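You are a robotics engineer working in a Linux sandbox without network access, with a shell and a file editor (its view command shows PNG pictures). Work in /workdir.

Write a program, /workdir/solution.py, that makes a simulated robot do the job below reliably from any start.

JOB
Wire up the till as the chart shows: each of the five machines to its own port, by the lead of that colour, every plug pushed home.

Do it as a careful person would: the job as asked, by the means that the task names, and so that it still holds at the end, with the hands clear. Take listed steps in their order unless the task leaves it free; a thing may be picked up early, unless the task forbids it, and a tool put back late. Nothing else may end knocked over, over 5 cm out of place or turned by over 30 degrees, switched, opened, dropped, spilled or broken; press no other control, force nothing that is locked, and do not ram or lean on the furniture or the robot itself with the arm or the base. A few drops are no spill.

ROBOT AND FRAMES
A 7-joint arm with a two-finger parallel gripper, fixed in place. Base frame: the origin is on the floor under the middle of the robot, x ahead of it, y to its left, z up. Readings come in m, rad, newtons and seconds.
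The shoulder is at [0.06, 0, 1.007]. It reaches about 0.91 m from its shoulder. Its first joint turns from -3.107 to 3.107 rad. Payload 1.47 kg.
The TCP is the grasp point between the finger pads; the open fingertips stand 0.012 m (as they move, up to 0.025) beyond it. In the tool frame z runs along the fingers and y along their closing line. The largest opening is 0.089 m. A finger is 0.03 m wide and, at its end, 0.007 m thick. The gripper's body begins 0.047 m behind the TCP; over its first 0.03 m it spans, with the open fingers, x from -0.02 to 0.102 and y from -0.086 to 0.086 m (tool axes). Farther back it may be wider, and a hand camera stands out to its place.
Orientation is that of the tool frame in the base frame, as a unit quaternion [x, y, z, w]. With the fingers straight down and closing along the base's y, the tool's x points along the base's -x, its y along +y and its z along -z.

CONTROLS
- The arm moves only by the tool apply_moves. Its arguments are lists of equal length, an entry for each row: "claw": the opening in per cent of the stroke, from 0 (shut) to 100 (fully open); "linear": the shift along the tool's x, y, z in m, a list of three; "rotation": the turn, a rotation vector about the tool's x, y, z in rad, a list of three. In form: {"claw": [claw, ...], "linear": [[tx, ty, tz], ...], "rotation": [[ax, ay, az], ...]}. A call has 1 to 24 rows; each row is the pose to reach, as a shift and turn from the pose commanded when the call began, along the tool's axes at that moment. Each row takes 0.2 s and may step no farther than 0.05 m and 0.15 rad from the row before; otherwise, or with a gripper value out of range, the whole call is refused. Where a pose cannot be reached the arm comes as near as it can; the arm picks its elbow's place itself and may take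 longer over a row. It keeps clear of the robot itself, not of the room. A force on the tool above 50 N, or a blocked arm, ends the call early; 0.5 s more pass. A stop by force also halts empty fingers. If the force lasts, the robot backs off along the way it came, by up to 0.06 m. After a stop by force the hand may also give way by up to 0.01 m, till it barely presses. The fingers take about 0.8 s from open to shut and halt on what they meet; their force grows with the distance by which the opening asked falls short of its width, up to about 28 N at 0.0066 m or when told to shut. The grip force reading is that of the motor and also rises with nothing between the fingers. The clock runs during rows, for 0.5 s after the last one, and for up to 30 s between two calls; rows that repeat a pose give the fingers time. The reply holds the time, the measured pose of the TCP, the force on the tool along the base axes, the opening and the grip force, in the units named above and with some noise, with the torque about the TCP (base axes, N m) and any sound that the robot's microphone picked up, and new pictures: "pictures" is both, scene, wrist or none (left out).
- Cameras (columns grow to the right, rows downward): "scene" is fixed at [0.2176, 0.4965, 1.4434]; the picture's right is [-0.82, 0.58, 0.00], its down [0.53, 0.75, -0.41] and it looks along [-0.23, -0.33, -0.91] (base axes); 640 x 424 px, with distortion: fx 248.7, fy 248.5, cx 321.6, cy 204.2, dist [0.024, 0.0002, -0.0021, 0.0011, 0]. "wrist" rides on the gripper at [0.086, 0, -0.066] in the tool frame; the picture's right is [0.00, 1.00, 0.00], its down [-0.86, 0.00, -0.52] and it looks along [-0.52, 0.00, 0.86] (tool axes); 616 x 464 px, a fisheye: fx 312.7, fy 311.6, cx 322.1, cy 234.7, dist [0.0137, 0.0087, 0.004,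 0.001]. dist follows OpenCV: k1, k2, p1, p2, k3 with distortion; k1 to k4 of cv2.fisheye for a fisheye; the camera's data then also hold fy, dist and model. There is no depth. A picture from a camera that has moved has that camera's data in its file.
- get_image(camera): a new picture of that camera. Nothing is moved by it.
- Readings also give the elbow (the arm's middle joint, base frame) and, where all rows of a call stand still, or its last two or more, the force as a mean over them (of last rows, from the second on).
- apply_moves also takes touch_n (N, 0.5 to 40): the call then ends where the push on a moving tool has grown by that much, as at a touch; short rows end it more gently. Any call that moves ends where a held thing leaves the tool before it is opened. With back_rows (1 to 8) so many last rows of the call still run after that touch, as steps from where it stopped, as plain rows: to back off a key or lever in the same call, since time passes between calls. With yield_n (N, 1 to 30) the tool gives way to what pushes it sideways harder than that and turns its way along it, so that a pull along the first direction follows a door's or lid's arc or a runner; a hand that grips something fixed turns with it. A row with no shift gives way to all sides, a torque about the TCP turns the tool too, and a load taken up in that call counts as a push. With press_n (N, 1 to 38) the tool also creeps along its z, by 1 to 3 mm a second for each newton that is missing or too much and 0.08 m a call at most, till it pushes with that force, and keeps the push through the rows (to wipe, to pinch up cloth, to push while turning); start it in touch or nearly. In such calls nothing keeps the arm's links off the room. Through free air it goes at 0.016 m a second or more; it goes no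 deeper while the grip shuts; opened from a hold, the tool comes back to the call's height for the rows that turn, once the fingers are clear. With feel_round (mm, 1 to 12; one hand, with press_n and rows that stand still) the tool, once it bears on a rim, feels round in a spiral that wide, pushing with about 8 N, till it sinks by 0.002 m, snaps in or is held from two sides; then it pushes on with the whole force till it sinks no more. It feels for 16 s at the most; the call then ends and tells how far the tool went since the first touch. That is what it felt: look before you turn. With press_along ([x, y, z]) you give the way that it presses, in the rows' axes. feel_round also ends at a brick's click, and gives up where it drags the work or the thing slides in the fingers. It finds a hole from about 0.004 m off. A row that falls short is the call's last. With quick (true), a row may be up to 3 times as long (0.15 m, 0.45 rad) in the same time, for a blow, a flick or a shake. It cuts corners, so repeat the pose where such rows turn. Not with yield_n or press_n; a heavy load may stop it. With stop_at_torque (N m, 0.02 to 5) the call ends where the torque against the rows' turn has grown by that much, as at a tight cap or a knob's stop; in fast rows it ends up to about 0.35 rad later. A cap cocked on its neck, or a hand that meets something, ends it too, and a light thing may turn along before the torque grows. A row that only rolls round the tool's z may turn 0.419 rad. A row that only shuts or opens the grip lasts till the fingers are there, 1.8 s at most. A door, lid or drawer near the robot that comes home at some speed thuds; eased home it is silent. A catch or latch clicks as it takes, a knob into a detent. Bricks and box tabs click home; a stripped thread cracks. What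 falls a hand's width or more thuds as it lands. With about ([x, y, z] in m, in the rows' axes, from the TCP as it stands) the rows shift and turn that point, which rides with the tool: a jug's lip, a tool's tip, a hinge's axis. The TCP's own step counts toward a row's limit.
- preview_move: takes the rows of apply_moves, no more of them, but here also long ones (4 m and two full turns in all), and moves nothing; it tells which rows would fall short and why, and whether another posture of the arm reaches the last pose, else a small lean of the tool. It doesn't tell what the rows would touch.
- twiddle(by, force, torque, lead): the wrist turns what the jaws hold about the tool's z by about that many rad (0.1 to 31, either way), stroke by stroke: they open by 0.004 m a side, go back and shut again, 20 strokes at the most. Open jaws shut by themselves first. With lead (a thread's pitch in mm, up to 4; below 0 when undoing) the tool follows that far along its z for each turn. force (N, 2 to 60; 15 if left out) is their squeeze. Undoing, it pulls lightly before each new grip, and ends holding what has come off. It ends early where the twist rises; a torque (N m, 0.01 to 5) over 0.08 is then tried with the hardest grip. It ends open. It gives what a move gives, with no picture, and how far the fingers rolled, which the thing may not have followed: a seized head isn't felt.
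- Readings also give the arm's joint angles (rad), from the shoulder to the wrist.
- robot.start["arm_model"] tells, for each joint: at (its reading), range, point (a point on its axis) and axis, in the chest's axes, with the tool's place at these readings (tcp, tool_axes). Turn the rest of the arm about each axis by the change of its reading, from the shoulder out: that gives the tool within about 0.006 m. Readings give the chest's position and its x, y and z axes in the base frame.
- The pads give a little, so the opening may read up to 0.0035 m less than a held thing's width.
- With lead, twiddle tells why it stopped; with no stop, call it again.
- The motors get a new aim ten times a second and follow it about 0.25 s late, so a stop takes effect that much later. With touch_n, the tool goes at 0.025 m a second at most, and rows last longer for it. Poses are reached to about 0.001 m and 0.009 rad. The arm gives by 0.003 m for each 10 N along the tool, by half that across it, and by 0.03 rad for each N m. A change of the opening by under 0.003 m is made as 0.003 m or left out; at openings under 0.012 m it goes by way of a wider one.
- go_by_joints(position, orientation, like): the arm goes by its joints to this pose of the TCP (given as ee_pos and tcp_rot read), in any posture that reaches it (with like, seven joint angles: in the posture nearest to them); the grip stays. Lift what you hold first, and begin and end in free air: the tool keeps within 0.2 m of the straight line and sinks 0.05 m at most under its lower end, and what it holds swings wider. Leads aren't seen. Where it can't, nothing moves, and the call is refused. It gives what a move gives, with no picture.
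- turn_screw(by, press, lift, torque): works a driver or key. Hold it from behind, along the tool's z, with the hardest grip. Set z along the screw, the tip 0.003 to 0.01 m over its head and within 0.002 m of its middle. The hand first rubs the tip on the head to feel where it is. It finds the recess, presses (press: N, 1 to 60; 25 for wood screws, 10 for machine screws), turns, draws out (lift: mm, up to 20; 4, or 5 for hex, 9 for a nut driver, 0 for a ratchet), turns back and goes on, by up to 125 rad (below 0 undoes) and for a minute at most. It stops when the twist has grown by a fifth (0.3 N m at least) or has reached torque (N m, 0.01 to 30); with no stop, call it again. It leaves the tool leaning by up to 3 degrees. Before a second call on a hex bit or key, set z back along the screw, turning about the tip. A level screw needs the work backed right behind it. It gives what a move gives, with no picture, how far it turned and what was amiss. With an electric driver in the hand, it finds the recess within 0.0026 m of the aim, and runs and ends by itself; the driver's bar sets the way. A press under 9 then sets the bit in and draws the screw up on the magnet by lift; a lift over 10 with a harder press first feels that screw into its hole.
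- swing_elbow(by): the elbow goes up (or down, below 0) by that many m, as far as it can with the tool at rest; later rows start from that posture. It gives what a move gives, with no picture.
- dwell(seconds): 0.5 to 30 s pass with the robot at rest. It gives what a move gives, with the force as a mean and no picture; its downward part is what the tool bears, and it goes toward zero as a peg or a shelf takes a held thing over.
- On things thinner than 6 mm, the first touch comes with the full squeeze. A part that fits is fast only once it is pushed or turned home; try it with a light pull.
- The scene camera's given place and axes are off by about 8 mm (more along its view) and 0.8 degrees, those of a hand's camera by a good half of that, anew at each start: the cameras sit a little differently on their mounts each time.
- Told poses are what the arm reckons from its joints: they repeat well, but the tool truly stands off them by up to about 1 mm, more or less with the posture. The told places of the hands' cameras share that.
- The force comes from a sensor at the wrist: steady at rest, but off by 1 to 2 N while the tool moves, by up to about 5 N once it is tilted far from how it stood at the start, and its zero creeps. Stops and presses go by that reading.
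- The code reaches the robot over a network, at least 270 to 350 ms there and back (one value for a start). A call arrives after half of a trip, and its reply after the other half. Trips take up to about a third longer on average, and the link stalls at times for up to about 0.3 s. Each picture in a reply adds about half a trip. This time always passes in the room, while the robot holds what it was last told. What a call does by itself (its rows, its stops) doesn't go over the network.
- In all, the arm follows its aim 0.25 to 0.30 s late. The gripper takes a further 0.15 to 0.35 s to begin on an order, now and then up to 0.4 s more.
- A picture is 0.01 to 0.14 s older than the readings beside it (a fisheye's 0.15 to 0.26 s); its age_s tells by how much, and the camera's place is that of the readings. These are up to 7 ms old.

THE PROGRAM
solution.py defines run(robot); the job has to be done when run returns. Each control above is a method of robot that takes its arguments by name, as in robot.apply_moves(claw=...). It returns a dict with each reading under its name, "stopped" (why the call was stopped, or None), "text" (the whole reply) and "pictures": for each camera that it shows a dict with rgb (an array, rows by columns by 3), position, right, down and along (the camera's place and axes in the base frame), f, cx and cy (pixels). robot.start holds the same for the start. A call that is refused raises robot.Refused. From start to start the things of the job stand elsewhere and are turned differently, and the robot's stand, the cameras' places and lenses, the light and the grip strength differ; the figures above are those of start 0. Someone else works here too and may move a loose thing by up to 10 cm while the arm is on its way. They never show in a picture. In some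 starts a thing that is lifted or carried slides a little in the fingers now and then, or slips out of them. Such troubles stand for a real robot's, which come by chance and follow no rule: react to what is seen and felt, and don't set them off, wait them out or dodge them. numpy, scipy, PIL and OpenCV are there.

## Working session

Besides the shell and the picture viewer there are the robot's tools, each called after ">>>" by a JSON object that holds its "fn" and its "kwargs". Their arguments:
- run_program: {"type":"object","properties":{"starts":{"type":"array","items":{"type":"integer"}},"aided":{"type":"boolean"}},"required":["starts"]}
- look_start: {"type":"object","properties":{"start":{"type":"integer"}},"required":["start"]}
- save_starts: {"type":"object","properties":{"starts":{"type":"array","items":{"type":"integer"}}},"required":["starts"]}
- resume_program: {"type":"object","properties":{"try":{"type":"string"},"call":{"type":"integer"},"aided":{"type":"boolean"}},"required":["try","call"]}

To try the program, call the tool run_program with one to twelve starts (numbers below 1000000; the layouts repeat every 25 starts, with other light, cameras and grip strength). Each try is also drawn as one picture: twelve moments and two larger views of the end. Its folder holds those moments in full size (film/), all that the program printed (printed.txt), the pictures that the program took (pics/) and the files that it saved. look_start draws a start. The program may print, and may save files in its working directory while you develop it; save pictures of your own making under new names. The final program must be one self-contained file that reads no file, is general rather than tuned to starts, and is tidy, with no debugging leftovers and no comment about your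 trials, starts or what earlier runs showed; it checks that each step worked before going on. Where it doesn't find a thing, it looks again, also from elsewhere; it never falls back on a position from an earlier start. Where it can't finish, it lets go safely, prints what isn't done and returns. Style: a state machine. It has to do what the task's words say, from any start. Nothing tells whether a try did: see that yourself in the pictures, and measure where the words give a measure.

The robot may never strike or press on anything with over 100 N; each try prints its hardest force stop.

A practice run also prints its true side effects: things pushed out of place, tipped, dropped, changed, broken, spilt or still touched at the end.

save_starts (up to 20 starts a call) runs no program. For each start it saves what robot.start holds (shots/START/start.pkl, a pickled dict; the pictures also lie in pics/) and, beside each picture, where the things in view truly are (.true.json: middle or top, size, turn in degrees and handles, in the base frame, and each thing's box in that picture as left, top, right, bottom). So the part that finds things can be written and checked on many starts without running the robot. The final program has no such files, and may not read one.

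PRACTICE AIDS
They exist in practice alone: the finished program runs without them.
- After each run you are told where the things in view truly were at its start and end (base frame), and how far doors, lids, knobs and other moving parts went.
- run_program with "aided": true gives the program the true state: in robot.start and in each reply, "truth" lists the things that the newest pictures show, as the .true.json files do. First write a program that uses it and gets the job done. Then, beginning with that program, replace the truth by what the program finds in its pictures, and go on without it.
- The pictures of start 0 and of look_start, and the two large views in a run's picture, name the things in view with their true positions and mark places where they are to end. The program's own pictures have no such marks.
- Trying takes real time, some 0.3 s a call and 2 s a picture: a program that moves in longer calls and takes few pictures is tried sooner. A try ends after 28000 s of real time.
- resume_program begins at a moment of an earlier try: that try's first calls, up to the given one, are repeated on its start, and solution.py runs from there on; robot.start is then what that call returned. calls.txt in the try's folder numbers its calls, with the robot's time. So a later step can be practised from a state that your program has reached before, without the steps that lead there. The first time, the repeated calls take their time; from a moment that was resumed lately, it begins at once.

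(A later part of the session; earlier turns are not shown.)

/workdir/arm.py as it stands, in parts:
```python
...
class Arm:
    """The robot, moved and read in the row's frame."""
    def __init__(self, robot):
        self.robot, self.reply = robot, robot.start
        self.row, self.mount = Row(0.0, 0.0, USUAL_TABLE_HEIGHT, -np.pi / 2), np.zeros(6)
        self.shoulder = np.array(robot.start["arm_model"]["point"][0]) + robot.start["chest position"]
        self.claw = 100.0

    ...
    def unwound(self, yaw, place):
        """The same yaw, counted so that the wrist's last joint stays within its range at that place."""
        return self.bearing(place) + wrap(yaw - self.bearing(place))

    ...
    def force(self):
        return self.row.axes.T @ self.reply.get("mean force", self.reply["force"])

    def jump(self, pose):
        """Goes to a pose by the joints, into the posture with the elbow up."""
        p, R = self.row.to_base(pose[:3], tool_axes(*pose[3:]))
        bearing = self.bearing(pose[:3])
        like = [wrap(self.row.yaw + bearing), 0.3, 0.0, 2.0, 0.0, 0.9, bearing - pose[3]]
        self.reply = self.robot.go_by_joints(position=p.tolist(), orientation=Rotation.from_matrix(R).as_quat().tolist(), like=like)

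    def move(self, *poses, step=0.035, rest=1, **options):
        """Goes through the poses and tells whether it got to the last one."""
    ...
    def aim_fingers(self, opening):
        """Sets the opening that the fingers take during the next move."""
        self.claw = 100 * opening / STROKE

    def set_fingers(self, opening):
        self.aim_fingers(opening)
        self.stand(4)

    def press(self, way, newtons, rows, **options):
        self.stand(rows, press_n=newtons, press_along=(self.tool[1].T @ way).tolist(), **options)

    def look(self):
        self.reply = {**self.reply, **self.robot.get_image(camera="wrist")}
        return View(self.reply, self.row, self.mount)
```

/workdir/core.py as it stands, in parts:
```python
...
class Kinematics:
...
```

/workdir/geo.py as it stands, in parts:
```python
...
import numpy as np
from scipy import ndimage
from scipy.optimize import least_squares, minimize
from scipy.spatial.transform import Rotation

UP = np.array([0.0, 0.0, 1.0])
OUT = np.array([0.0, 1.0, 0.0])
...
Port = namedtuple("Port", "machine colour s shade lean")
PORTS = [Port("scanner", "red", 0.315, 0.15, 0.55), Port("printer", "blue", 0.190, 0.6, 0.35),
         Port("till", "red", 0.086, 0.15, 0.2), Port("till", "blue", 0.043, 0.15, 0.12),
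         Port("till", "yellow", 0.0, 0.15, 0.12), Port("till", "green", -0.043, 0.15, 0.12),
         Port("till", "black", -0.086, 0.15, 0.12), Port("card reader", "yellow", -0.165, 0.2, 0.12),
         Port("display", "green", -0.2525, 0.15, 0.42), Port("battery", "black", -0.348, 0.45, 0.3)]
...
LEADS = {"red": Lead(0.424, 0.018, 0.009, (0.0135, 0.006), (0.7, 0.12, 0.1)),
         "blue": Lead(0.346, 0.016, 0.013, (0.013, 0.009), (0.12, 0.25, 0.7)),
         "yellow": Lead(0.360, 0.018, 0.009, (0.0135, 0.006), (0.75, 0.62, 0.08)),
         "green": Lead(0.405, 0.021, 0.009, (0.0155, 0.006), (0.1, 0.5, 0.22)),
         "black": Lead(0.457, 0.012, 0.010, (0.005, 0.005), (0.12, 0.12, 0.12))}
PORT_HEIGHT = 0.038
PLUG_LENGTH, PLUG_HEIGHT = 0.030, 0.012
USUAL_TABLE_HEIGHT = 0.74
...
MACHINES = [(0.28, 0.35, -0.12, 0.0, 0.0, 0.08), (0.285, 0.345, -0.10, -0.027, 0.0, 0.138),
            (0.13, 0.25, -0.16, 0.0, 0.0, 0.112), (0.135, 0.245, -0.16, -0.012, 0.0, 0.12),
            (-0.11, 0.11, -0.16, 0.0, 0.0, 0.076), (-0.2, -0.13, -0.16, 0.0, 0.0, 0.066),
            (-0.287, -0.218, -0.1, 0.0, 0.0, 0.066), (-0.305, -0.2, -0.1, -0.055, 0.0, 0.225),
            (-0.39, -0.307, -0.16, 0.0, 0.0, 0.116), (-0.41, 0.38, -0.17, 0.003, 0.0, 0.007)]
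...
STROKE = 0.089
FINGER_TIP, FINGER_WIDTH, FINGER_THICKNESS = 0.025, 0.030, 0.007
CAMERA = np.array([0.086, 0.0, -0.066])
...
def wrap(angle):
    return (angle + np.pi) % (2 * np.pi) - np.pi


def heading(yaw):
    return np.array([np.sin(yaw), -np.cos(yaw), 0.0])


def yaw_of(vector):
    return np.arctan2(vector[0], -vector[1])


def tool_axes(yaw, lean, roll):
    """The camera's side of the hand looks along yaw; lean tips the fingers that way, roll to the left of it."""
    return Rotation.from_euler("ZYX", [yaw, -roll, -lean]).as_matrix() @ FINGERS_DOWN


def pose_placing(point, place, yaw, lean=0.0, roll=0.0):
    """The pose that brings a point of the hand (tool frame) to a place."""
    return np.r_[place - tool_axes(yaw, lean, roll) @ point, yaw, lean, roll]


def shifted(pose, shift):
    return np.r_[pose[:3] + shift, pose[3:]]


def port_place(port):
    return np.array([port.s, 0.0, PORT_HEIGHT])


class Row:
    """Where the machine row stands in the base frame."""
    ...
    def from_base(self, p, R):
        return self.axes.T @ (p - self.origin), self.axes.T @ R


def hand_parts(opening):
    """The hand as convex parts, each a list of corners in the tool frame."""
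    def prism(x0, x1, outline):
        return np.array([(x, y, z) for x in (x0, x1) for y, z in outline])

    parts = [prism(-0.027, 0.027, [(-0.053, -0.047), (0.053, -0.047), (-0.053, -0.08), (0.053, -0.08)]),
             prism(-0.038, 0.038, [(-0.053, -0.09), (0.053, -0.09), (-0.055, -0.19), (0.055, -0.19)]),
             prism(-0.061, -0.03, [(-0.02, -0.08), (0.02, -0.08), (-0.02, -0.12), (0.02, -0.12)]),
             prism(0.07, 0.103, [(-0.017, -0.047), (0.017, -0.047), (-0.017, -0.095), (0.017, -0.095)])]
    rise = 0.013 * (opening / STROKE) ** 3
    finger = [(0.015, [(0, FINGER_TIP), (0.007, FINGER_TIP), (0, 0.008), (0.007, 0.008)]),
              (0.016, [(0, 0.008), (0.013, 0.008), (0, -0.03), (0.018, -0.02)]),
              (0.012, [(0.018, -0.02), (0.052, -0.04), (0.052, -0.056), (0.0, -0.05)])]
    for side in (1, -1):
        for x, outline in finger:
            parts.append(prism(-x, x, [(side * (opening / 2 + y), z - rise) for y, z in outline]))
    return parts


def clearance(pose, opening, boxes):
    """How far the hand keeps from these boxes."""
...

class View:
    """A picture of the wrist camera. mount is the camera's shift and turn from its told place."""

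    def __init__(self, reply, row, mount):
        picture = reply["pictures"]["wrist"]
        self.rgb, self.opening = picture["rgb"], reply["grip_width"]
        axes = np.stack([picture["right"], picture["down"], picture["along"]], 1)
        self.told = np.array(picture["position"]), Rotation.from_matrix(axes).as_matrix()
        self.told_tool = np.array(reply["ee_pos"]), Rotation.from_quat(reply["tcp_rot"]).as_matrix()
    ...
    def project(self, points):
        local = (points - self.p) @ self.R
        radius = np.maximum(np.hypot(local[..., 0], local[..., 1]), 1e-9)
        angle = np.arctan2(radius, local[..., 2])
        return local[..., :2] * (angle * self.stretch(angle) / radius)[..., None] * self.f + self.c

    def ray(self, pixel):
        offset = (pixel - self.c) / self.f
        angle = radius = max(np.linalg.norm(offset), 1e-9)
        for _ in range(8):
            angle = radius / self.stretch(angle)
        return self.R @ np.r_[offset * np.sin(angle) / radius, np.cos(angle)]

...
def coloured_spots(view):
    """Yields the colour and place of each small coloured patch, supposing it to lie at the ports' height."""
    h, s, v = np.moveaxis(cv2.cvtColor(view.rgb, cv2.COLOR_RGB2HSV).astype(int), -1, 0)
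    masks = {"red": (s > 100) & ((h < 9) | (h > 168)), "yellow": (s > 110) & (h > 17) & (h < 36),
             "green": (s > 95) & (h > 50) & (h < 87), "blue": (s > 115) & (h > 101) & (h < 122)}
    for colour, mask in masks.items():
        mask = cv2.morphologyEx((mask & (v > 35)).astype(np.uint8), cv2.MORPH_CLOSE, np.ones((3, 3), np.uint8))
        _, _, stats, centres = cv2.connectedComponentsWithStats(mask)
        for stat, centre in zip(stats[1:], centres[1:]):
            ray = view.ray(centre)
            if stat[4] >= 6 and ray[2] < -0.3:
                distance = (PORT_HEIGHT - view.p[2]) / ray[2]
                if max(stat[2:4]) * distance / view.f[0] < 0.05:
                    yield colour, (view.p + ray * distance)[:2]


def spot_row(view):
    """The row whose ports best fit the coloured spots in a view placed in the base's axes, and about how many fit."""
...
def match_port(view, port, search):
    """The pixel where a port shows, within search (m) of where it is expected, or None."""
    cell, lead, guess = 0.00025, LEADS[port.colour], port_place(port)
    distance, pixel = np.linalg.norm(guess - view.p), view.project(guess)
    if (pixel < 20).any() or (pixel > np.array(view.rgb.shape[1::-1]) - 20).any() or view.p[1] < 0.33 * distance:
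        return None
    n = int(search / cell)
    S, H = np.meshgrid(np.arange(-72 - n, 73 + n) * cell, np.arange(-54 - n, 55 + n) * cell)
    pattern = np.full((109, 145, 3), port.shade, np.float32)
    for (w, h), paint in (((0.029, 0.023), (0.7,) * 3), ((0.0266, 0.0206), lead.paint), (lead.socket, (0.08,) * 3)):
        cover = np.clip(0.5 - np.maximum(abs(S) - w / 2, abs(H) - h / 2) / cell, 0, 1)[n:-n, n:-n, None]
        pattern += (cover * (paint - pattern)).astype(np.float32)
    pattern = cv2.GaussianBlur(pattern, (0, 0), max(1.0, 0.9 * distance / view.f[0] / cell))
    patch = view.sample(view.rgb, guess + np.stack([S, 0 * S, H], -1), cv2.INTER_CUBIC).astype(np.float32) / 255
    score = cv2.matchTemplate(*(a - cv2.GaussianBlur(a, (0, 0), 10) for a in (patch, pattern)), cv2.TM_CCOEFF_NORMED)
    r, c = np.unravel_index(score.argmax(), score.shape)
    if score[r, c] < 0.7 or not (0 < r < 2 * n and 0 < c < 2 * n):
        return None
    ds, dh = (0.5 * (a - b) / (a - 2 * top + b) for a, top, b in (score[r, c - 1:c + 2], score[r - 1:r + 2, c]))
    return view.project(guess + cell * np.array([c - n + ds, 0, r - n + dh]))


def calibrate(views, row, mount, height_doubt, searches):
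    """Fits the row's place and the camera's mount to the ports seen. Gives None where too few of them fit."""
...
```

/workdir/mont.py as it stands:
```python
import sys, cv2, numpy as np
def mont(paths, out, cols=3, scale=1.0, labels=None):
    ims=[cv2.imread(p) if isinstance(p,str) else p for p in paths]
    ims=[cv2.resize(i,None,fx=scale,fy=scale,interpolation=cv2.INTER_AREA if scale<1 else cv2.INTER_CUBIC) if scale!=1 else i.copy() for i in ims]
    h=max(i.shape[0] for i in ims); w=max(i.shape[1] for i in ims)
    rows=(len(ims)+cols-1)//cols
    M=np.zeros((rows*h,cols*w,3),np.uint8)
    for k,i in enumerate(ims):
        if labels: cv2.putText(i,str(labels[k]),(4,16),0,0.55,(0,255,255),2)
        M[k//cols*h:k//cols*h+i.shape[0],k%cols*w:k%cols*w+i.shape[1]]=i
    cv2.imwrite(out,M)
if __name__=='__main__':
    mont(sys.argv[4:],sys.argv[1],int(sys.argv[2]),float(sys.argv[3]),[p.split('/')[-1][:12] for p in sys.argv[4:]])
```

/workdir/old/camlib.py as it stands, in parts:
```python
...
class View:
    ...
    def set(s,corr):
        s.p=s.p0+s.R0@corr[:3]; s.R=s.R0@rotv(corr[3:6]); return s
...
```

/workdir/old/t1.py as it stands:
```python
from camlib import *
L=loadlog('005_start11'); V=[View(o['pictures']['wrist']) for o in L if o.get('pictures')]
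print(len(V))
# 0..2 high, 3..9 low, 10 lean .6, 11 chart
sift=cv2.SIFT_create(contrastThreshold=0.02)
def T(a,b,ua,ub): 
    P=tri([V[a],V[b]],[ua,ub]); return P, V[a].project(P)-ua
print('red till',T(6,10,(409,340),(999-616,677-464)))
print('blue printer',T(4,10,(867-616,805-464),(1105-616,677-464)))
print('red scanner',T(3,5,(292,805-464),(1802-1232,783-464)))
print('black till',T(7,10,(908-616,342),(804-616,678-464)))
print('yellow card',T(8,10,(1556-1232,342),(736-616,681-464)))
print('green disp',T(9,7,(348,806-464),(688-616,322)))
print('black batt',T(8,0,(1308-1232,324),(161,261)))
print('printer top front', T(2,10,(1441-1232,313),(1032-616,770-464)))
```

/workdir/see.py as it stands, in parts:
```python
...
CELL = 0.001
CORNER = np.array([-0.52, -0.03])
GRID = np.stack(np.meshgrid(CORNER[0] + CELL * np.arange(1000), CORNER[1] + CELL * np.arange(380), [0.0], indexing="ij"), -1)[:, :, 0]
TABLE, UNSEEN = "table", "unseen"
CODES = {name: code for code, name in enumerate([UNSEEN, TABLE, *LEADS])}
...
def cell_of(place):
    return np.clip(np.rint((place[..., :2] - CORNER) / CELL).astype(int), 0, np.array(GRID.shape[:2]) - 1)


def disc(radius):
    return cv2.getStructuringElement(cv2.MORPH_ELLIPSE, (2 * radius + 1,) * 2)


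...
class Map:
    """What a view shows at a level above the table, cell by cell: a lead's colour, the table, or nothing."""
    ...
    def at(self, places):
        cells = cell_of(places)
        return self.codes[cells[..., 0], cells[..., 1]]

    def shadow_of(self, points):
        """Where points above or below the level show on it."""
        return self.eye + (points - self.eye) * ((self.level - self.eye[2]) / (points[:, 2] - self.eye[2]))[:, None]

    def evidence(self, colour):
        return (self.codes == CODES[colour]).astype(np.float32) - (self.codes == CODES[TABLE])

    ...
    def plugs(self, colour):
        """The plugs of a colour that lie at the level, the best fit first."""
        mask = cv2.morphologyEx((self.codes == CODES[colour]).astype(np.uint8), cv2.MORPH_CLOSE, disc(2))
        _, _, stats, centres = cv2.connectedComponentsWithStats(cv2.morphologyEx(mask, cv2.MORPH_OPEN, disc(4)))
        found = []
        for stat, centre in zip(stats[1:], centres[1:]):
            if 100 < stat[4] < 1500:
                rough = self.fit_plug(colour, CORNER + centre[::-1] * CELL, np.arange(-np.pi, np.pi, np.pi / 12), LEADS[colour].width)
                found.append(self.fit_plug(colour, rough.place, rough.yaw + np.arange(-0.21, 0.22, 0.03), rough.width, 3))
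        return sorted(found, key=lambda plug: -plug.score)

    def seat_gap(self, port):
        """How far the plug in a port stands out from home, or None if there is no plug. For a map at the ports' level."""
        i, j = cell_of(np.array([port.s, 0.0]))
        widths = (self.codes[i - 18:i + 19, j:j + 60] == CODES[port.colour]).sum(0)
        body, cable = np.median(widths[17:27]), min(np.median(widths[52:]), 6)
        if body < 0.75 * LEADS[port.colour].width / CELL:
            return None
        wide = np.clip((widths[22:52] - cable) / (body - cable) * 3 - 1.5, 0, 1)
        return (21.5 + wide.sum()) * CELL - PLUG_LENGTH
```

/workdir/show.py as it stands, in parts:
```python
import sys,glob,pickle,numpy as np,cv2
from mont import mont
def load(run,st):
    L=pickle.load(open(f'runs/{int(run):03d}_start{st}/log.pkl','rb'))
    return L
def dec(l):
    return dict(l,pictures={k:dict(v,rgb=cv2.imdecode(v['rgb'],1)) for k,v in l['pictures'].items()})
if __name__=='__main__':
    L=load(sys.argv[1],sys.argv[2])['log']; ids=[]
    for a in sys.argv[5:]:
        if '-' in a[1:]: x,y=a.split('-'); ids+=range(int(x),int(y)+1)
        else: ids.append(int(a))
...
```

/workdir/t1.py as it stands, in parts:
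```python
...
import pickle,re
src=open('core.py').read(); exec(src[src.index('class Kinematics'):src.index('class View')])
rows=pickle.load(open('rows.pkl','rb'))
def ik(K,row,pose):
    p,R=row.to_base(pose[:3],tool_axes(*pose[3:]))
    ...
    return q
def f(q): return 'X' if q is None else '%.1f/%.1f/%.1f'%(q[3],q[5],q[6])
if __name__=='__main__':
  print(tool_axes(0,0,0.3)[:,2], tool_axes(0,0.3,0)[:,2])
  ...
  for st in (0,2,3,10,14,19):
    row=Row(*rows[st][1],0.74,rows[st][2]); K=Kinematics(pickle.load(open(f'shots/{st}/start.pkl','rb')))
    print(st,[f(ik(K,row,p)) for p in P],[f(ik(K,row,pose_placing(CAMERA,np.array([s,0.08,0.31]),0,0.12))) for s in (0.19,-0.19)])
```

```bash
cd /workdir && python - <<'EOF'
s=open('geo.py').read()
s=s.replace("from scipy import ndimage\nfrom scipy.optimize import least_squares, minimize\n","from scipy.optimize import least_squares\n")
s=s.replace('Port("printer", "blue", 0.190, 0.6, 0.35)','Port("printer", "blue", 0.190, 0.6, 0.38)')
s=s.replace('''def port_place(port):
    return np.array([port.s, 0.0, PORT_HEIGHT])
''','''def distance(a, b):
    return np.linalg.norm(a[..., :2] - b[..., :2], axis=-1)


def port_place(port):
    return np.array([port.s, 0.0, PORT_HEIGHT])


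def partner(port):
    return next(other for other in PORTS if other.colour == port.colour and other != port)


def seated_box(port):
    """The box round a plug in this port."""
    half = LEADS[port.colour].width / 2
    return port.s - half, port.s + half, 0.0, PLUG_LENGTH + 0.005, PORT_HEIGHT - PLUG_HEIGHT / 2, PORT_HEIGHT + PLUG_HEIGHT / 2
''')
s=s.replace('''                distance = (PORT_HEIGHT - view.p[2]) / ray[2]
                if max(stat[2:4]) * distance / view.f[0] < 0.05:
                    yield colour, (view.p + ray * distance)[:2]''','''                depth = (PORT_HEIGHT - view.p[2]) / ray[2]
                if max(stat[2:4]) * depth / view.f[0] < 0.05:
                    yield colour, (view.p + ray * depth)[:2]''')
s=s.replace("distance, pixel = np.linalg.norm(guess - view.p), view.project(guess)","depth, pixel = np.linalg.norm(guess - view.p), view.project(guess)")
s=s.replace("view.p[1] < 0.33 * distance","view.p[1] < 0.33 * depth").replace("0.9 * distance / view.f[0]","0.9 * depth / view.f[0]")
open('geo.py','w').write(s)

s=open('see.py').read()
s=s.replace('''    def evidence(self, colour):''','''    def blot(self, box):
        """Marks what a box hides as unseen."""
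        corners = np.array([(s, d, h) for s in box[0:2] for d in box[2:4] for h in box[4:6]])
        outline = cv2.convexHull(cell_of(self.shadow_of(corners))[:, ::-1].astype(np.int32))
        cv2.fillConvexPoly(self.codes, outline, CODES[UNSEEN])
        cv2.polylines(self.codes, [outline], True, CODES[UNSEEN], 4)

    def fill_in(self, other):
        self.codes = np.where(self.codes == CODES[UNSEEN], other.codes, self.codes)

    def evidence(self, colour):''')
s=s.replace('''        """The plugs of a colour that lie at the level, the best fit first."""''','''        """The plugs of a colour that lie at the level."""''')
s=s.replace('''        return sorted(found, key=lambda plug: -plug.score)
''','''        return [plug for plug in found if plug.score > 0.45]

    def cable(self, plug):
        """Points along the cable behind a plug, 6 mm apart, each with the yaw that leads back towards the plug."""
        own = cv2.blur((self.codes == CODES[plug.colour]).astype(np.float32), (3, 3))
        turns, ahead = np.linspace(-0.4, 0.4, 17), np.arange(1, 21)[:, None] * CELL
        place, yaw, points = plug.place - heading(plug.yaw) * PLUG_LENGTH / 2, plug.yaw, []
        while len(points) < 26:
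            support = [own[tuple(cell_of(place - ahead * heading(yaw + turn)).T)].mean() - 0.1 * abs(turn) for turn in turns]
            if max(support) < 0.15 and len(points) > 4:
                break
            yaw += turns[np.argmax(support)]
            place = place - 0.006 * heading(yaw)
            points.append((place, yaw))
        return points

    def crowded(self, colour, place, yaw, back, front, across):
        """Whether another lead shows in this oblong round a place."""
        a, b = np.meshgrid(np.arange(back, front, CELL), np.arange(-across / 2, across / 2, CELL))
        codes = self.at(place + a[..., None] * heading(yaw) + b[..., None] * heading(yaw + np.pi / 2))
        return ((codes > CODES[TABLE]) & (codes != CODES[colour])).sum() > 20

    def free_spot(self, near, colour=TABLE, allowed=True):
        """A place with room round it, close to near. Only the given colour may lie there."""
        free = (self.codes == CODES[TABLE]) | (self.codes == CODES[colour])
        room = cv2.distanceTransform(cv2.morphologyEx(free.astype(np.uint8), cv2.MORPH_CLOSE, disc(1)), cv2.DIST_L2, 3) * CELL
        allowed = allowed & (abs(GRID[..., 0] + 0.02) < 0.38) & (abs(GRID[..., 1] - 0.165) < 0.08)
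        merit = np.minimum(room, 0.038) - 0.12 * distance(GRID, near) - 1.0 * ~allowed
        return GRID[np.unravel_index(merit.argmax(), merit.shape)]
''')
s=s.replace('''        wide = np.clip((widths[22:52] - cable) / (body - cable) * 3 - 1.5, 0, 1)
        return (21.5 + wide.sum()) * CELL - PLUG_LENGTH
''','''        wide = np.clip((widths[22:52] - cable) / (body - cable) * 3 - 1.5, 0, 1)
        gap = (21.5 + wide.sum()) * CELL - PLUG_LENGTH
        return gap if gap < LEADS[port.colour].nose else None


class Scene:
    """What some views show: the gap of each plug in a port, the loose plugs by colour, and a map of the table."""

    def __init__(self, views, ports):
        self.views, self.gaps = views, {}
        raised = [Map(view, PORT_HEIGHT) for view in views] if ports else []
        for port in ports:
            near = sorted((m for m in raised if abs(m.eye[0] - port.s) < 0.21), key=lambda m: abs(m.eye[0] - port.s))
            gaps = [gap for gap in (m.seat_gap(port) for m in near) if gap is not None]
            if gaps:
                self.gaps[port] = gaps[0]
        maps = [self.map_of(view) for view in views]
        self.loose = {colour: self.best_plugs(maps, colour) for colour in LEADS}
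        self.table = maps[0]
        for other in maps[1:]:
            nearer = distance(GRID, other.eye) < distance(GRID, self.table.eye)
            self.table.codes[nearer & (other.codes != CODES[UNSEEN])] = CODES[UNSEEN]
            self.table.fill_in(other)

    def map_of(self, view):
        """A map of the table without the plugs that sit in ports."""
        table = Map(view)
        for port in self.gaps:
            table.blot(seated_box(port))
        return table

    def free_ends(self, colour):
        return sum(port.colour == colour and port not in self.gaps for port in PORTS)

    def best_plugs(self, maps, colour):
        if not self.free_ends(colour):
            return []
        sightings = [(plug.score - 0.5 * distance(plug.place, table.eye), plug) for table in maps for plug in table.plugs(colour)]
        plugs = []
        for _, plug in sorted(sightings, key=lambda sighting: -sighting[0]):
            if all(distance(plug.place, other.place) > 0.025 for other in plugs):
                plugs.append(plug)
        return plugs[:self.free_ends(colour)]

    def obstacles(self):
        return MACHINES + [seated_box(port) for port in self.gaps]
''')
open('see.py','w').write(s)
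EOF
cat > job.py <<'EOF'


# ---------------------------------------------------------------- the job

OVERVIEW = np.array([0.0, 0.19, 0.30, 0.0, 0.3, 0.0])
CALIBRATION_POSES = np.array([(0.2, 0.11, 0.15, 2.4, -0.3, 0.0), (-0.2, 0.11, 0.15, 2.0, -0.3, 0.0), (0.18, 0.16, 0.14, 0.0, 0.5, -0.3),
                              (0.05, 0.11, 0.14, -2.0, -0.3, 0.0), (-0.1, 0.11, 0.18, -2.0, 0.3, 0.3)])
SURVEY_POSES = [pose_placing(CAMERA, np.array([s, 0.07, 0.31]), 0.0, 0.18) for s in (0.19, -0.19)]
SEARCH_POSES = [pose_placing(CAMERA, np.array([s, 0.14, 0.24]), 0.0, 0.25) for s in (0.28, 0.0, -0.28)]
CARRY_HEIGHT = 0.064
HOME_GAP = 0.0025
TRIES_IN_A_ROW, MOST_TRIES = 5, 15


def grasp_pose(place, yaw, lean):
    """The hand's pose for a plug whose middle is at this place: it holds the plug low and leaves its front free."""
    R = tool_axes(yaw, lean, 0.0)
    toe, heel = R @ [FINGER_WIDTH / 2, 0, FINGER_TIP], R @ [-FINGER_WIDTH / 2, 0, FINGER_TIP]
    return np.r_[place + heading(yaw) * (0.010 - toe @ heading(yaw)) + UP * (0.0012 - PLUG_HEIGHT / 2 - heel[2]), yaw, lean, 0.0]


def at_height(place, height):
    return np.r_[place[:2], height]


class Job:
    """The state machine: each state is a method that gives the next state."""

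    def __init__(self, robot):
        self.robot, self.arm = robot, Arm(robot)
        self.tries = Counter()
        self.port_views = []      # the views to which the row is fitted
        self.scene = None         # the latest survey
        self.filled = set()       # the ports that a plug was put into
        self.port = self.plug = self.table = None
        self.last_step = None     # what was last done about the port in hand
        self.grip_offset = 0.0    # how much higher than planned the fingers hold the plug

    def attempt(self, what, most):
        self.tries[what] += 1
        return self.tries[what] <= most

    @property
    def lead(self):
        return LEADS[self.port.colour]

    def holds_plug(self):
        return self.arm.claw == 0 and abs(self.arm.reply["grip_width"] - self.lead.width) < 0.002

    def pose_on_table(self, place, yaw):
        return grasp_pose(at_height(place, PLUG_HEIGHT / 2), self.arm.unwound(yaw, place), self.port.lean)

    def pose_in_air(self, place, yaw):
        return grasp_pose(at_height(place, CARRY_HEIGHT), yaw, self.port.lean)

    def pose_in_port(self, gap):
        return grasp_pose(port_place(self.port) + OUT * (PLUG_LENGTH / 2 + gap) + UP * self.grip_offset, 0.0, self.port.lean)

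    def within_lead(self):
        """The cells of the map that the plug can reach without pulling at the lead's other end."""
        other = partner(self.port)
        return other not in self.scene.gaps or distance(GRID, port_place(other) + OUT * 0.05) < self.lead.length - 0.09

    # Getting the bearings.

    def find_row(self):
        arm = self.arm
        first, _ = spot_row(View(self.robot.start, BASE, arm.mount))
        around = [Row(0.6 * np.cos(yaw), 0.6 * np.sin(yaw), USUAL_TABLE_HEIGHT, yaw) for yaw in (0.8, 0.0, -0.8, -1.6, 1.6)]
        for arm.row in ([first] if first else []) + around:
            try:
                arm.jump(OVERVIEW)
            except self.robot.Refused:
                continue
            view = arm.look()
            view.place(BASE, arm.mount)
            row, score = spot_row(view)
            if score > 4.5:
                arm.row = row
                return self.fit_row
        return self.finish

    def fit_row(self):
        arm = self.arm
        for pose in CALIBRATION_POSES:
            arm.move(shifted(pose, OUT * 0.02 * self.tries["fit"]))
            self.port_views.append(arm.look())
        fit = calibrate(self.port_views, arm.row, arm.mount, 0.01, (0.02, 0.006, 0.003))
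        if not fit:
            arm.move(OVERVIEW)
            return self.find_row if self.attempt("fit", 2) else self.finish
        arm.row, arm.mount = fit
        self.look_over_table()
        return self.feel_table

    def feel_table(self):
        arm = self.arm
        spot = self.scene.table.free_spot(np.array([0.1 * self.tries["feel"], 0.15]))
        pose = pose_placing(np.array([0, 0, FINGER_TIP]), spot, 0.0)
        arm.aim_fingers(0.0)
        arm.move(shifted(pose, UP * 0.1), shifted(pose, UP * 0.02))
        touched = not arm.move(shifted(pose, -UP * 0.005), step=0.002, touch_n=2)
        rise = arm.pose[2] - pose[2] + 0.0004
        arm.move(shifted(pose, UP * 0.1))
        if touched and abs(rise) < 0.0025:
            row = Row(*(arm.row.origin + UP * rise), arm.row.yaw)
            arm.row, arm.mount = calibrate(self.port_views, row, arm.mount, 1e-5, (0.003,)) or (row, arm.mount)
        elif self.attempt("feel", 2):
            self.look_over_table()
            return self.feel_table
        return self.survey

    # Deciding what to do next.

    def look_over_table(self):
        arm = self.arm
        near, far = sorted(SURVEY_POSES, key=lambda pose: abs(pose[0] - arm.pose[0]))
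        arm.aim_fingers(STROKE)
        arm.move(near)
        first = arm.look()
        arm.jump(far)
        self.scene = Scene([first, arm.look()], self.filled)

    def survey(self):
        self.look_over_table()
        return self.choose

    def open_ports(self):
        return [port for port in PORTS if not self.scene or self.scene.gaps.get(port, np.inf) > HOME_GAP]

    def choose(self):
        """Finishes a lead that is begun, else takes the one nearest to the machines; the machine's end comes first."""
        scene = self.scene

        def rank(port):
            out = np.mean([plug.place[1] for plug in scene.loose[port.colour]] or 1.0)
            return self.tries[port] // TRIES_IN_A_ROW, scene.free_ends(port.colour), out, port.machine == "till"

        ports = [port for port in self.open_ports() if self.tries[port] < MOST_TRIES]
        if not ports:
            return self.finish
        port = min(ports, key=rank)
        if port in scene.gaps:
            following = self.regrip
        elif len(scene.loose[port.colour]) < scene.free_ends(port.colour) and len(scene.views) == len(SURVEY_POSES):
            return self.search
        elif scene.loose[port.colour]:
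            self.plug = max(scene.loose[port.colour], key=lambda plug: plug.place[0] * (port.s - partner(port).s))
            following = self.inspect
        else:
            self.tries[port] += TRIES_IN_A_ROW
            return self.survey
        self.tries[port] += 1
        if port != self.port:
            self.port, self.last_step = port, None
        return following

    def search(self):
        arm, views = self.arm, list(self.scene.views)
        for pose in sorted(SEARCH_POSES, key=lambda pose: abs(pose[0] - arm.pose[0])):
            arm.move(pose)
            views.append(arm.look())
        self.scene = Scene(views, self.filled)
        return self.choose

    def inspect(self):
        """Looks at the plug from close by, and decides whether the fingers have room round it."""
        arm, colour = self.arm, self.port.colour
        for _ in range(3):
            expected = self.plug
            above = shifted(self.pose_on_table(expected.place, expected.yaw), UP * 0.1)
            arm.move(shifted(above, OUT * max(0.10 - above[1], 0.0)))
            self.table = self.scene.map_of(arm.look())
            plugs = [plug for plug in self.table.plugs(colour) if distance(plug.place, expected.place) < 0.12]
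            if not plugs:
                return self.survey
            plug = self.plug = max(plugs, key=lambda plug: plug.score - 4 * distance(plug.place, expected.place))
            if distance(plug.place, expected.place) < 0.02 and abs(wrap(plug.yaw - expected.yaw)) < 0.4:
                break
        self.table.fill_in(self.scene.table)
        if clearance(self.pose_on_table(plug.place, plug.yaw), self.lead.width + 0.010, self.scene.obstacles()) < 0.003:
            return self.rake
        crowded = (self.table.crowded(colour, plug.place, plug.yaw, -0.022, 0.013, self.lead.width + 0.028)
                   or self.table.crowded(colour, plug.place, plug.yaw, 0.0, 0.026, self.lead.width))
        if self.last_step == "fumble" or crowded and self.last_step != "tug":
            return self.tug
        return self.pick

    # Making room round a plug.

    def rake_pose(self):
        """A pose with the shut fingers between the cable and the machines, or None."""
        obstacles = self.scene.obstacles()
        for place, yaw in self.table.cable(self.plug)[3:14]:
            side, edge = np.copysign(1.0, np.sin(yaw)), np.array([place[0], max(place[1] - 0.010, 0.017), 0.0015])
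            for roll in np.arange(0.0, 0.8, 0.05) if place[1] - edge[1] > 0.003 and abs(np.sin(yaw)) > 0.6 else []:
                pose = pose_placing(np.array([0, -side * FINGER_THICKNESS, FINGER_TIP]), edge, side * np.pi / 2, 0.0, -side * roll)
                way = [shifted(pose, -tool_axes(*pose[3:])[:, 2] * back) for back in (0.0, 0.03)]
                if min(clearance(step, 0.0, obstacles) for step in way) > 0.002:
                    return pose
        return None

    def rake(self):
        """Sweeps the cable, and the plug with it, away from the machines."""
        arm, pose = self.arm, self.rake_pose()
        if pose is None or self.last_step == "rake":
            return self.tug
        self.last_step, back = "rake", -tool_axes(*pose[3:])[:, 2]
        arm.aim_fingers(0.0)
        arm.move(shifted(pose, back * 0.1 + OUT * 0.02), shifted(pose, back * 0.03))
        arm.move(pose, step=0.004, touch_n=3)
        arm.move(shifted(arm.pose, OUT * (max(0.08 - self.plug.place[1], 0.02) + 0.006)), step=0.005, touch_n=4)
        arm.move(shifted(arm.pose, UP * 0.12))
        return self.survey

    def pinch_pose(self):
        """A pose with the fingers astride a free stretch of the cable, or None."""
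        obstacles = self.scene.obstacles()
        for place, yaw in self.table.cable(self.plug)[3:]:
            if not self.table.crowded(self.port.colour, place, yaw, -0.017, 0.017, 0.030):
                pose = pose_placing(np.array([0, 0, FINGER_TIP]), at_height(place, 0.0006), self.arm.unwound(yaw, place))
                if clearance(pose, 0.014, obstacles) > 0.003:
                    return pose
        return None

    def tug(self):
        """Takes the cable by a free stretch and moves the plug to where it has room."""
        arm, plug, pose = self.arm, self.plug, self.pinch_pose()
        self.last_step = "tug"
        if pose is None:
            return self.inspect if self.attempt((self.port, "pinch"), 5) else self.survey
        draw = -heading(pose[3]) * 0.04
        spot = self.table.free_spot(plug.place + draw, plug.colour, self.within_lead())
        arm.aim_fingers(0.014)
        arm.move(shifted(pose, UP * 0.1), shifted(pose, UP * 0.025))
        arm.move(pose, step=0.004, touch_n=3)
        arm.set_fingers(0.0)
        if arm.reply["grip_width"] > 0.001:
            end = shifted(pose, at_height(spot - plug.place, 0.0))
            way = [shifted(pose, draw + UP * 0.003), shifted(pose, draw + UP * 0.025), shifted(end, UP * 0.025)]
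            arm.move(*[step for step in way if clearance(step, 0.014, self.scene.obstacles()) > 0.002] or [pose], touch_n=6)
            arm.move(shifted(arm.pose, -UP * (arm.pose[2] - pose[2] - 0.004)), step=0.004, touch_n=3)
        arm.set_fingers(0.014)
        arm.move(shifted(arm.pose, UP * 0.1))
        return self.survey

    # Taking a plug to its port.

    def pick(self):
        arm, pose, opening = self.arm, self.pose_on_table(self.plug.place, self.plug.yaw), self.lead.width + 0.010
        arm.aim_fingers(opening)
        arm.move(shifted(pose, UP * 0.1), shifted(pose, UP * 0.025))
        arm.move(pose, step=0.004, touch_n=3)
        self.grip_offset = arm.pose[2] - pose[2]
        if self.grip_offset < 0.005 and distance(arm.pose, pose) < 0.003:
            arm.set_fingers(0.0)
            if self.holds_plug():
                self.last_step = "pick"
                return self.carry
            arm.set_fingers(opening)
        self.last_step = "fumble"
        arm.move(shifted(pose, UP * 0.1))
        return self.survey

    def carry(self):
        arm, port, place = self.arm, self.port, self.plug.place
        start, yaw = arm.pose, arm.pose[3]
        clear = OUT * max(0.065 - place[1], 0.0)
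        way = [shifted(start, clear + UP * 0.015), self.pose_in_air(place + clear, yaw)]
        others = [plug.place for plug in self.scene.loose[port.colour] if distance(plug.place, place) > 0.12]
        if others and port.machine != "till":
            # Drawing the lead out first leaves its other end lying in front of the till.
            span = np.sqrt(self.lead.length ** 2 - (CARRY_HEIGHT - PLUG_HEIGHT / 2) ** 2 - (0.22 - max(others[0][1], 0.12)) ** 2)
            place = np.array([np.clip(0.02 + np.copysign(span, port.s), -0.44, 0.40), 0.22, 0.0])
            yaw = arm.unwound(yaw_of(place - others[0]), place)
            way.append(self.pose_in_air(place, yaw))
        before = self.pose_in_port(self.lead.nose + 0.008)
        way += [self.pose_in_air(np.array([(place[0] + port.s) / 2, max(0.1, place[1] / 2 + 0.02)]), 0.3 * yaw),
                shifted(before, UP * (CARRY_HEIGHT - PORT_HEIGHT))]
        if arm.move(*way, touch_n=6) and arm.move(before, step=0.004, touch_n=5) and self.holds_plug():
            return self.find_socket
        return self.lay_down

    def find_socket(self):
        arm = self.arm
        for spiral in (4, 7):
            arm.move(self.pose_in_port(0.0), step=0.003, touch_n=3)
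            arm.press(-OUT, 10, 3, feel_round=spiral)
            if self.push():
                return self.let_go
            arm.move(shifted(arm.pose, OUT * 0.015), self.pose_in_port(self.lead.nose + 0.008), step=0.004, touch_n=12)
            if not self.holds_plug():
                break
        return self.lay_down

    def push(self):
        """Pushes the plug home and tells whether it snapped in or holds against a light pull."""
        arm = self.arm
        for newtons in (24, 34):
            if "snap" not in arm.reply["text"]:
                arm.press(-OUT, newtons, 8)
        snapped = "snap" in arm.reply["text"]
        arm.move(shifted(arm.pose, arm.force * 0.00012), rest=2)
        if snapped:
            return True
        depth = arm.pose[1]
        arm.press(OUT, 4, 6)
        return arm.pose[1] - depth < 0.002 and self.holds_plug()

    def regrip(self):
        """Takes hold of a plug that stands out of its port, and pushes it again."""
        arm, self.grip_offset = self.arm, 0.0
        pose = self.pose_in_port(self.scene.gaps[self.port])
        arm.aim_fingers(self.lead.width + 0.008)
        arm.move(shifted(pose, UP * 0.08 + OUT * 0.05), shifted(pose, UP * 0.025))
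        if arm.move(pose, step=0.004, touch_n=3):
            arm.set_fingers(0.0)
            if not self.holds_plug():
                self.filled.discard(self.port)
            elif not self.push():
                arm.move(shifted(pose, OUT * 0.02), step=0.004, touch_n=12)
                return self.lay_down
        return self.let_go

    def let_go(self):
        arm = self.arm
        if self.holds_plug():
            self.filled.add(self.port)
        arm.set_fingers(self.lead.width + 0.008)
        arm.move(shifted(arm.pose, UP * 0.02 + OUT * 0.004), shifted(arm.pose, UP * 0.06 + OUT * 0.03))
        return self.survey

    def lay_down(self):
        """Puts a plug that is still in the hand on a free spot of the table."""
        arm = self.arm
        self.filled.discard(self.port)
        if arm.reply["grip_width"] > 0.008:
            yaw, spot = arm.pose[3], self.scene.table.free_spot(arm.pose, self.port.colour, self.within_lead())
            arm.move(self.pose_in_air(arm.pose + OUT[1] * np.eye(6)[1] * 0.02, yaw), self.pose_in_air(spot, yaw), touch_n=6)
            arm.move(np.r_[arm.pose[0], max(arm.pose[1], 0.085), self.pose_on_table(spot, yaw)[2] + self.grip_offset, arm.pose[3:]], step=0.004, touch_n=3)
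        arm.set_fingers(self.lead.width + 0.010)
        arm.move(shifted(arm.pose, UP * 0.08 + OUT * 0.01))
        return self.survey

    # Ending.

    def recover(self):
        """Goes on after a call that the robot refused."""
        if not self.scene or not self.attempt("refusal", 8):
            return self.finish
        return self.lay_down if self.port and self.holds_plug() else self.survey

    def finish(self):
        for port in self.open_ports():
            print(f"Not done: the {port.colour} lead is not home in the {port.machine}.")
        if not self.open_ports():
            print("All five machines are wired to the till.")


def run(robot):
    job = Job(robot)
    state = job.find_row
    while state:
        try:
            state = state()
        except robot.Refused:
            state = job.recover
EOF
python - <<'EOF'
s=open('/workdir/geo.py').read()
s=s.replace('''def hand_parts(opening):''','''BASE = Row(0.0, 0.0, USUAL_TABLE_HEIGHT, -np.pi / 2)


def hand_parts(opening):''')
open('/workdir/geo.py','w').write(s)
s=open('/workdir/arm.py').read()
s=s.replace("Row(0.0, 0.0, USUAL_TABLE_HEIGHT, -np.pi / 2), np.zeros(6)","BASE, np.zeros(6)")
open('/workdir/arm.py','w').write(s)
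EOF
cat > t6.py <<'EOF'
exec(open('geo.py').read()); exec(open('see.py').read()); exec(open('arm.py').read()); exec(open('job.py').read())
import pickle
src=open('core.py').read(); exec(src[src.index('class Kinematics'):src.index('class View')])
rows=pickle.load(open('rows.pkl','rb'))
t=open('t1.py').read(); exec(t[t.index('def ik'):t.index("if __name__")])
for st in range(25):
    S=pickle.load(open(f'shots/{st}/start.pkl','rb'))
    row=Row(*rows[st][1],0.74,rows[st][2]); K=Kinematics(S)
    r,sc=spot_row(View(S,BASE,np.zeros(6)))
    print(st,round(sc,1),round(row.yaw,2),[f(ik(K,row,p)) for p in [OVERVIEW]+SURVEY_POSES+SEARCH_POSES])
print(S['arm_model']['range'])
EOF
python t6.py
```

```text
0 7.5 0.78 ['2.3/1.0/0.7', '1.8/1.0/0.9', '2.5/0.9/0.0', '1.8/0.8/1.2', '2.6/0.6/0.8', '2.8/0.6/-0.3']
1 7.8 0.78 ['2.3/1.0/0.4', '1.9/1.0/0.7', '2.3/0.9/-0.2', '2.0/0.7/1.1', '2.6/0.6/0.4', '2.6/0.6/-0.6']
2 7.8 0.78 ['2.2/0.9/0.5', '1.6/1.0/0.7', '2.1/0.9/-0.1', '1.7/0.8/1.0', '2.4/0.6/0.5', '2.5/0.5/-0.4']
3 4.8 0.79 ['2.4/1.0/-0.0', '2.2/0.9/0.5', '2.2/0.9/-0.5', '2.4/0.6/0.9', '2.7/0.6/-0.0', '2.4/0.6/-0.9']
4 7.4 0.79 ['2.4/1.0/0.4', '1.9/0.9/0.7', '2.3/0.9/-0.2', '2.0/0.7/1.0', '2.6/0.6/0.4', '2.6/0.6/-0.6']
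5 6.0 0.78 ['2.3/1.0/0.5', '1.8/1.0/0.8', '2.3/0.9/-0.1', '1.9/0.8/1.1', '2.6/0.6/0.6', '2.6/0.6/-0.5']
6 5.3 0.79 ['2.4/1.0/0.2', '2.1/0.9/0.6', '2.2/0.9/-0.4', '2.2/0.7/1.0', '2.7/0.5/0.2', '2.5/0.6/-0.8']
7 8.0 0.78 ['2.2/0.9/0.3', '1.7/1.0/0.6', '2.1/0.9/-0.2', '1.9/0.8/1.0', '2.5/0.5/0.4', '2.4/0.6/-0.5']
8 5.7 0.79 ['2.4/1.0/0.4', '1.9/0.9/0.7', '2.3/0.9/-0.2', '2.0/0.7/1.0', '2.6/0.6/0.4', '2.6/0.6/-0.6']
9 6.8 0.77 ['2.2/0.9/0.5', '1.6/1.0/0.7', '2.1/0.9/-0.1', '1.7/0.8/1.0', '2.4/0.6/0.5', '2.5/0.5/-0.4']
10 7.3 0.78 ['2.4/1.0/0.6', '1.9/1.0/0.8', '2.4/0.9/-0.1', '2.0/0.8/1.2', '2.7/0.6/0.6', '2.8/0.6/-0.5']
11 6.5 0.0 ['2.3/1.0/0.6', '1.8/1.0/0.8', '2.4/0.9/-0.1', '1.9/0.8/1.1', '2.6/0.6/0.6', '2.7/0.6/-0.4']
12 6.0 0.78 ['2.2/0.9/0.3', '1.8/1.0/0.7', '2.1/0.9/-0.2', '1.9/0.8/1.0', '2.5/0.5/0.4', '2.4/0.6/-0.5']
13 4.8 0.79 ['2.4/1.0/0.6', '2.0/1.0/0.8', '2.5/0.9/-0.1', '2.0/0.8/1.2', '2.7/0.6/0.6', '2.8/0.6/-0.5']
14 7.7 0.78 ['2.3/0.9/0.1', '2.0/0.9/0.5', '2.0/0.9/-0.4', '2.2/0.7/0.8', '2.6/0.5/0.1', '2.3/0.6/-0.8']
15 7.5 0.78 ['2.4/1.0/0.2', '2.1/0.9/0.6', '2.3/0.9/-0.3', '2.2/0.7/1.0', '2.7/0.6/0.3', '2.5/0.6/-0.7']
16 6.5 0.8 ['2.2/0.9/0.4', '1.7/1.0/0.7', '2.1/0.9/-0.1', '1.8/0.8/1.0', '2.4/0.6/0.5', '2.5/0.6/-0.4']
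17 6.5 0.79 ['2.2/0.9/0.3', '1.8/1.0/0.6', '2.1/0.9/-0.2', '1.9/0.8/0.9', '2.5/0.5/0.3', '2.4/0.6/-0.6']
18 5.9 0.78 ['2.3/0.9/0.2', '1.9/0.9/0.5', '2.1/0.9/-0.3', '2.1/0.7/0.9', '2.5/0.5/0.2', '2.3/0.6/-0.7']
19 5.5 0.77 ['2.5/1.0/0.4', '2.1/0.9/0.8', '2.4/0.9/-0.3', '2.2/0.7/1.2', '2.8/0.6/0.5', '2.7/0.6/-0.7']
20 7.9 -0.01 ['2.3/1.0/0.6', '1.8/1.0/0.8', '2.4/0.9/-0.0', '1.9/0.8/1.1', '2.6/0.6/0.6', '2.7/0.6/-0.4']
21 8.0 0.78 ['2.4/1.0/0.0', '2.2/0.9/0.5', '2.2/0.9/-0.5', '2.3/0.6/0.9', '2.7/0.5/0.0', '2.4/0.6/-0.9']
22 7.7 0.79 ['2.2/0.9/0.3', '1.8/1.0/0.6', '2.1/0.9/-0.2', '1.9/0.7/1.0', '2.5/0.5/0.4', '2.4/0.6/-0.6']
23 7.5 0.79 ['2.3/1.0/0.5', '1.8/1.0/0.8', '2.3/0.9/-0.1', '1.9/0.8/1.1', '2.6/0.6/0.6', '2.6/0.6/-0.5']
24 7.5 0.78 ['2.4/1.0/0.2', '2.1/0.9/0.6', '2.2/0.9/-0.4', '2.2/0.7/1.0', '2.7/0.5/0.2', '2.5/0.6/-0.8']
[[-3.05433, 3.05433], [-2.02458, 2.05949], [-3.05433, 3.05433], [-0.05236, 3.15905], [-3.05433, 3.05433], [-1.65806, 3.10669], [-3.05433, 3.05433]]
```

```bash
cd /workdir && python - <<'EOF'
s=open('job.py').read()
old=s[s.index("            yaw, spot = arm.pose[3], self.scene.table.free_spot(arm.pose"):s.index("        arm.set_fingers(self.lead.width + 0.010)\n        arm.move(shifted(arm.pose, UP * 0.08 + OUT * 0.01))")]
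new='''            here, yaw = arm.pose[:3], arm.pose[3]
            spot = self.scene.table.free_spot(here, self.port.colour, self.within_lead())
            arm.move(self.pose_in_air(here + OUT * 0.02, yaw), self.pose_in_air(spot, yaw), touch_n=6)
            fall = arm.pose[2] - self.pose_on_table(spot, yaw)[2] - self.grip_offset
            arm.move(shifted(arm.pose, -UP * fall), step=0.004, touch_n=3)
'''
s=s.replace(old,new)
open('job.py','w').write(s)
EOF
cat > dev.py <<'EOF'


# ======== development hooks ========
import pickle,time,traceback,sys
LOG=[]; ARM=[]; OUTF=open('log.txt','w'); SUMMARY=[]
def say(*a): print(*a,file=OUTF,flush=True)
def _swivel(r):
    q=r['joint angles']; return 'q3 %.1f q4 %.1f q7 %.1f'%(q[2],q[3],q[6])
class Spy:
    def __init__(s,robot): s.r=robot; s.n=0; s.start=robot.start; s.Refused=robot.Refused; s.last=robot.start
    def __getattr__(s,name):
        def call(**kw):
            f=sys._getframe(1); tags=[]
            while f and len(tags)<3:
                if f.f_code.co_name not in ('move','stand','run','run0','look','call','wrapped'): tags.append(f.f_code.co_name)
                f=f.f_back
                if f and f.f_code.co_name in('run0','run'): break
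            try: o=getattr(s.r,name)(**kw)
            except Exception as e: say('REFUSED',name,e); SUMMARY.append('REFUSED'); raise
            s.n+=1; s.last=m={**s.last,**o} if name=='get_image' else o
            arm=ARM[0]; old=arm.reply; arm.reply=m
            opts=' '.join(f'{k}={v}' for k,v in kw.items() if k in('touch_n','press_n','feel_round'))
            if o.get('pictures'):
                LOG.append(dict(m,call=s.n,tag='/'.join(tags),row=np.r_[arm.row.origin,arm.row.yaw],mount=arm.mount,pictures={k:dict(v,rgb=cv2.imencode('.png',v['rgb'])[1]) for k,v in o['pictures'].items()})); say('#%d pic%d %s'%(s.n,len(LOG)-1,'/'.join(tags)))
                if 'truth' in m and JOB[0].scene: say('   TRUE',' '.join('%s(%d,%d,%d,%d%s)'%(c[:3],*(p*1000).round(),np.degrees(y),'' if abs(t['tilt']-90)<4 else ' t%d'%t['tilt']) for c,p,y,t in true_plugs(m,arm.row) if p[1]>0.0175 or p[2]<0.03))
            if name!='get_image':
                po=arm.pose
                say('#%d %s t%.0f'%(s.n,'/'.join(tags),m['time_s']),(po[:3]*1000).round(1).tolist(),po[3:].round(2).tolist(),'F',arm.force.round(1).tolist(),'w%.1f'%(m['grip_width']*1000),_swivel(m),opts,('STOP '+o['stopped'].replace('the force on the tool changed by as much as was asked','touch').split('; the commanded')[0][:90]) if o.get('stopped') else '',('rel %s'%((po-JOB[0].pose_in_port(0))[:3]*1000).round(1).tolist()) if {'push','find_socket'}&set(tags) else '')
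                for l in o['text'].split('\n'):
                    if l.split(':')[0] not in ('time_s','ee_pos','tcp_rot','force','mean force','moment','grip_width','grasp_force','joint angles','elbow','chest position','chest axes',"joints allow a turn about the tool's z of",'truth','stopped') and not l.startswith(('stopped in row','taken')): say('      ',l[:200])
            arm.reply=old
            return o
        return call
JOB=[]
_init=Job.__init__
def _init2(self,robot): _init(self,robot); ARM[:]=[self.arm]; JOB[:]=[self]
Job.__init__=_init2
def _fmt(p): return '%s(%d,%d,%d|%.2f)'%(p.colour[:3],*(p.place[:2]*1000).round(),np.degrees(p.yaw),p.score)
def _wrap(name):
    fn=getattr(Job,name)
    def wrapped(self):
        if name=='choose':
            say('   SEEN',' '.join(_fmt(p) for c in LEADS for p in self.scene.loose[c]),'GAPS',' '.join('%s/%s:%.1f'%(p.machine[:4],p.colour[:3],g*1000) for p,g in self.scene.gaps.items()),'row',self.arm.row.origin.round(4),self.arm.mount.round(4) if not self.filled else '')
        elif name!='survey':
            say('=====',name,(self.port.machine,self.port.colour) if self.port else '',_fmt(self.plug) if self.plug else '')
            if name=='inspect' and (not SUMMARY or getattr(self,'_lp',None)!=self.port): SUMMARY.append('| %s/%s'%(self.port.machine[:4],self.port.colour[:3])); self._lp=self.port
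            if name not in('inspect','carry','find_socket','let_go','find_row','fit_row','feel_table'): SUMMARY.append(name)
        return fn(self)
    setattr(Job,name,wrapped)
for _n in 'find_row fit_row feel_table survey choose search inspect rake tug pick carry find_socket regrip let_go lay_down recover finish'.split():
    if hasattr(Job,_n): _wrap(_n)
def true_plugs(reply,row):
    out=[]
    for t in reply.get('truth',[]):
        if t['name'].endswith(' plug'):
            out.append((t['name'][:-5],row.from_base(np.array(t['centre']),np.eye(3))[0],wrap(np.radians(t['yaw']+90)-row.yaw),t))
    return out
run0=run
def run(robot):
    spy=Spy(robot)
    try: run0(spy)
    except Exception: traceback.print_exc(file=sys.stdout); traceback.print_exc(file=OUTF)
    finally:
        pickle.dump(dict(log=LOG,mount=ARM[0].mount,row=np.r_[ARM[0].row.origin,ARM[0].row.yaw]),open('log.pkl','wb'))
        print(' '.join(SUMMARY),'t=%d'%spy.last['time_s']); OUTF.flush()
EOF
cat > mk.sh <<'EOF'
#!/bin/bash
cd /workdir; if [ "$1" = final ]; then cat geo.py see.py arm.py job.py > solution.py; else cat geo.py see.py arm.py job.py dev.py > solution.py; fi
python -m py_compile solution.py && wc -l solution.py
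EOF
chmod +x mk.sh; ./mk.sh
cat > pr.sh <<'EOF'
#!/bin/bash
cat /workdir/runs/$(printf %03d $1)_start$2/log.txt
EOF
cat > t7.py <<'EOF'
# offline check of Scene / cable / free_spot on logged pictures
import sys,time
exec(open('geo.py').read()); exec(open('see.py').read()); exec(open('arm.py').read()); exec(open('job.py').read())
from show import load,dec
from mont import mont
PAL=np.array([(60,60,60),(200,200,200),(0,0,255),(255,0,0),(0,220,255),(0,160,0),(0,0,0)],np.uint8)
def px(p): c=(p[:2]-CORNER)/CELL; return (int(999-c[0]),int(c[1]))
def draw(m,plugs=()):
    im=PAL[m.codes].transpose(1,0,2)[:,::-1].copy()
    for p in plugs:
        cv2.arrowedLine(im,px(p.place),px(p.place+heading(p.yaw)*0.03),(255,0,255),1); cv2.putText(im,'%.2f'%p.score,px(p.place+OUT*0.03),0,0.45,(128,0,128))
        for q,y in m.cable(p): cv2.circle(im,px(q),1,(255,255,255),-1)
        cv2.circle(im,px(m.free_spot(p.place-heading(p.yaw)*0.04,p.colour)),5,PAL[CODES[p.colour]].tolist(),1)
    return im
if __name__=='__main__':
    L=load(sys.argv[1],sys.argv[2]); ims=[]
    for a in sys.argv[3:]:
        vs=[View(dec(L['log'][int(i)]),Row(*L['row']),L['mount']) for i in a.split(',')]
        t0=time.time(); S=Scene(vs,set(PORTS)); print(a,round(time.time()-t0,2),{p.machine[:4]+p.colour[:3]:round(g*1000,1) for p,g in S.gaps.items()})
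        ims.append(draw(S.table,[p for c in LEADS for p in S.loose[c]]))
    mont(ims,'v/a.png',2,1.0)
EOF
python t7.py 10 15 5,6 9,10 18,19 26,27 39,40 47,48 56,57 64,65
```

```text
979 solution.py
5,6 0.96 {}
9,10 0.96 {}
18,19 0.94 {'prinblu': np.float64(0.3)}
26,27 0.82 {'prinblu': np.float64(0.5), 'tillblu': np.float64(1.4)}
39,40 0.77 {'prinblu': np.float64(0.0), 'dispgre': np.float64(0.3), 'tillblu': np.float64(1.3)}
47,48 0.75 {'prinblu': np.float64(0.0), 'dispgre': np.float64(0.3), 'tillblu': np.float64(1.3), 'tillgre': np.float64(0.2)}
56,57 0.74 {'scanred': np.float64(0.3), 'prinblu': np.float64(0.0), 'dispgre': np.float64(0.6), 'tillblu': np.float64(1.4), 'tillgre': np.float64(0.4)}
64,65 0.67 {'scanred': np.float64(0.1), 'prinblu': np.float64(0.0), 'tillred': np.float64(0.1), 'dispgre': np.float64(0.4), 'tillblu': np.float64(1.4), 'tillgre': np.float64(0.2)}
```

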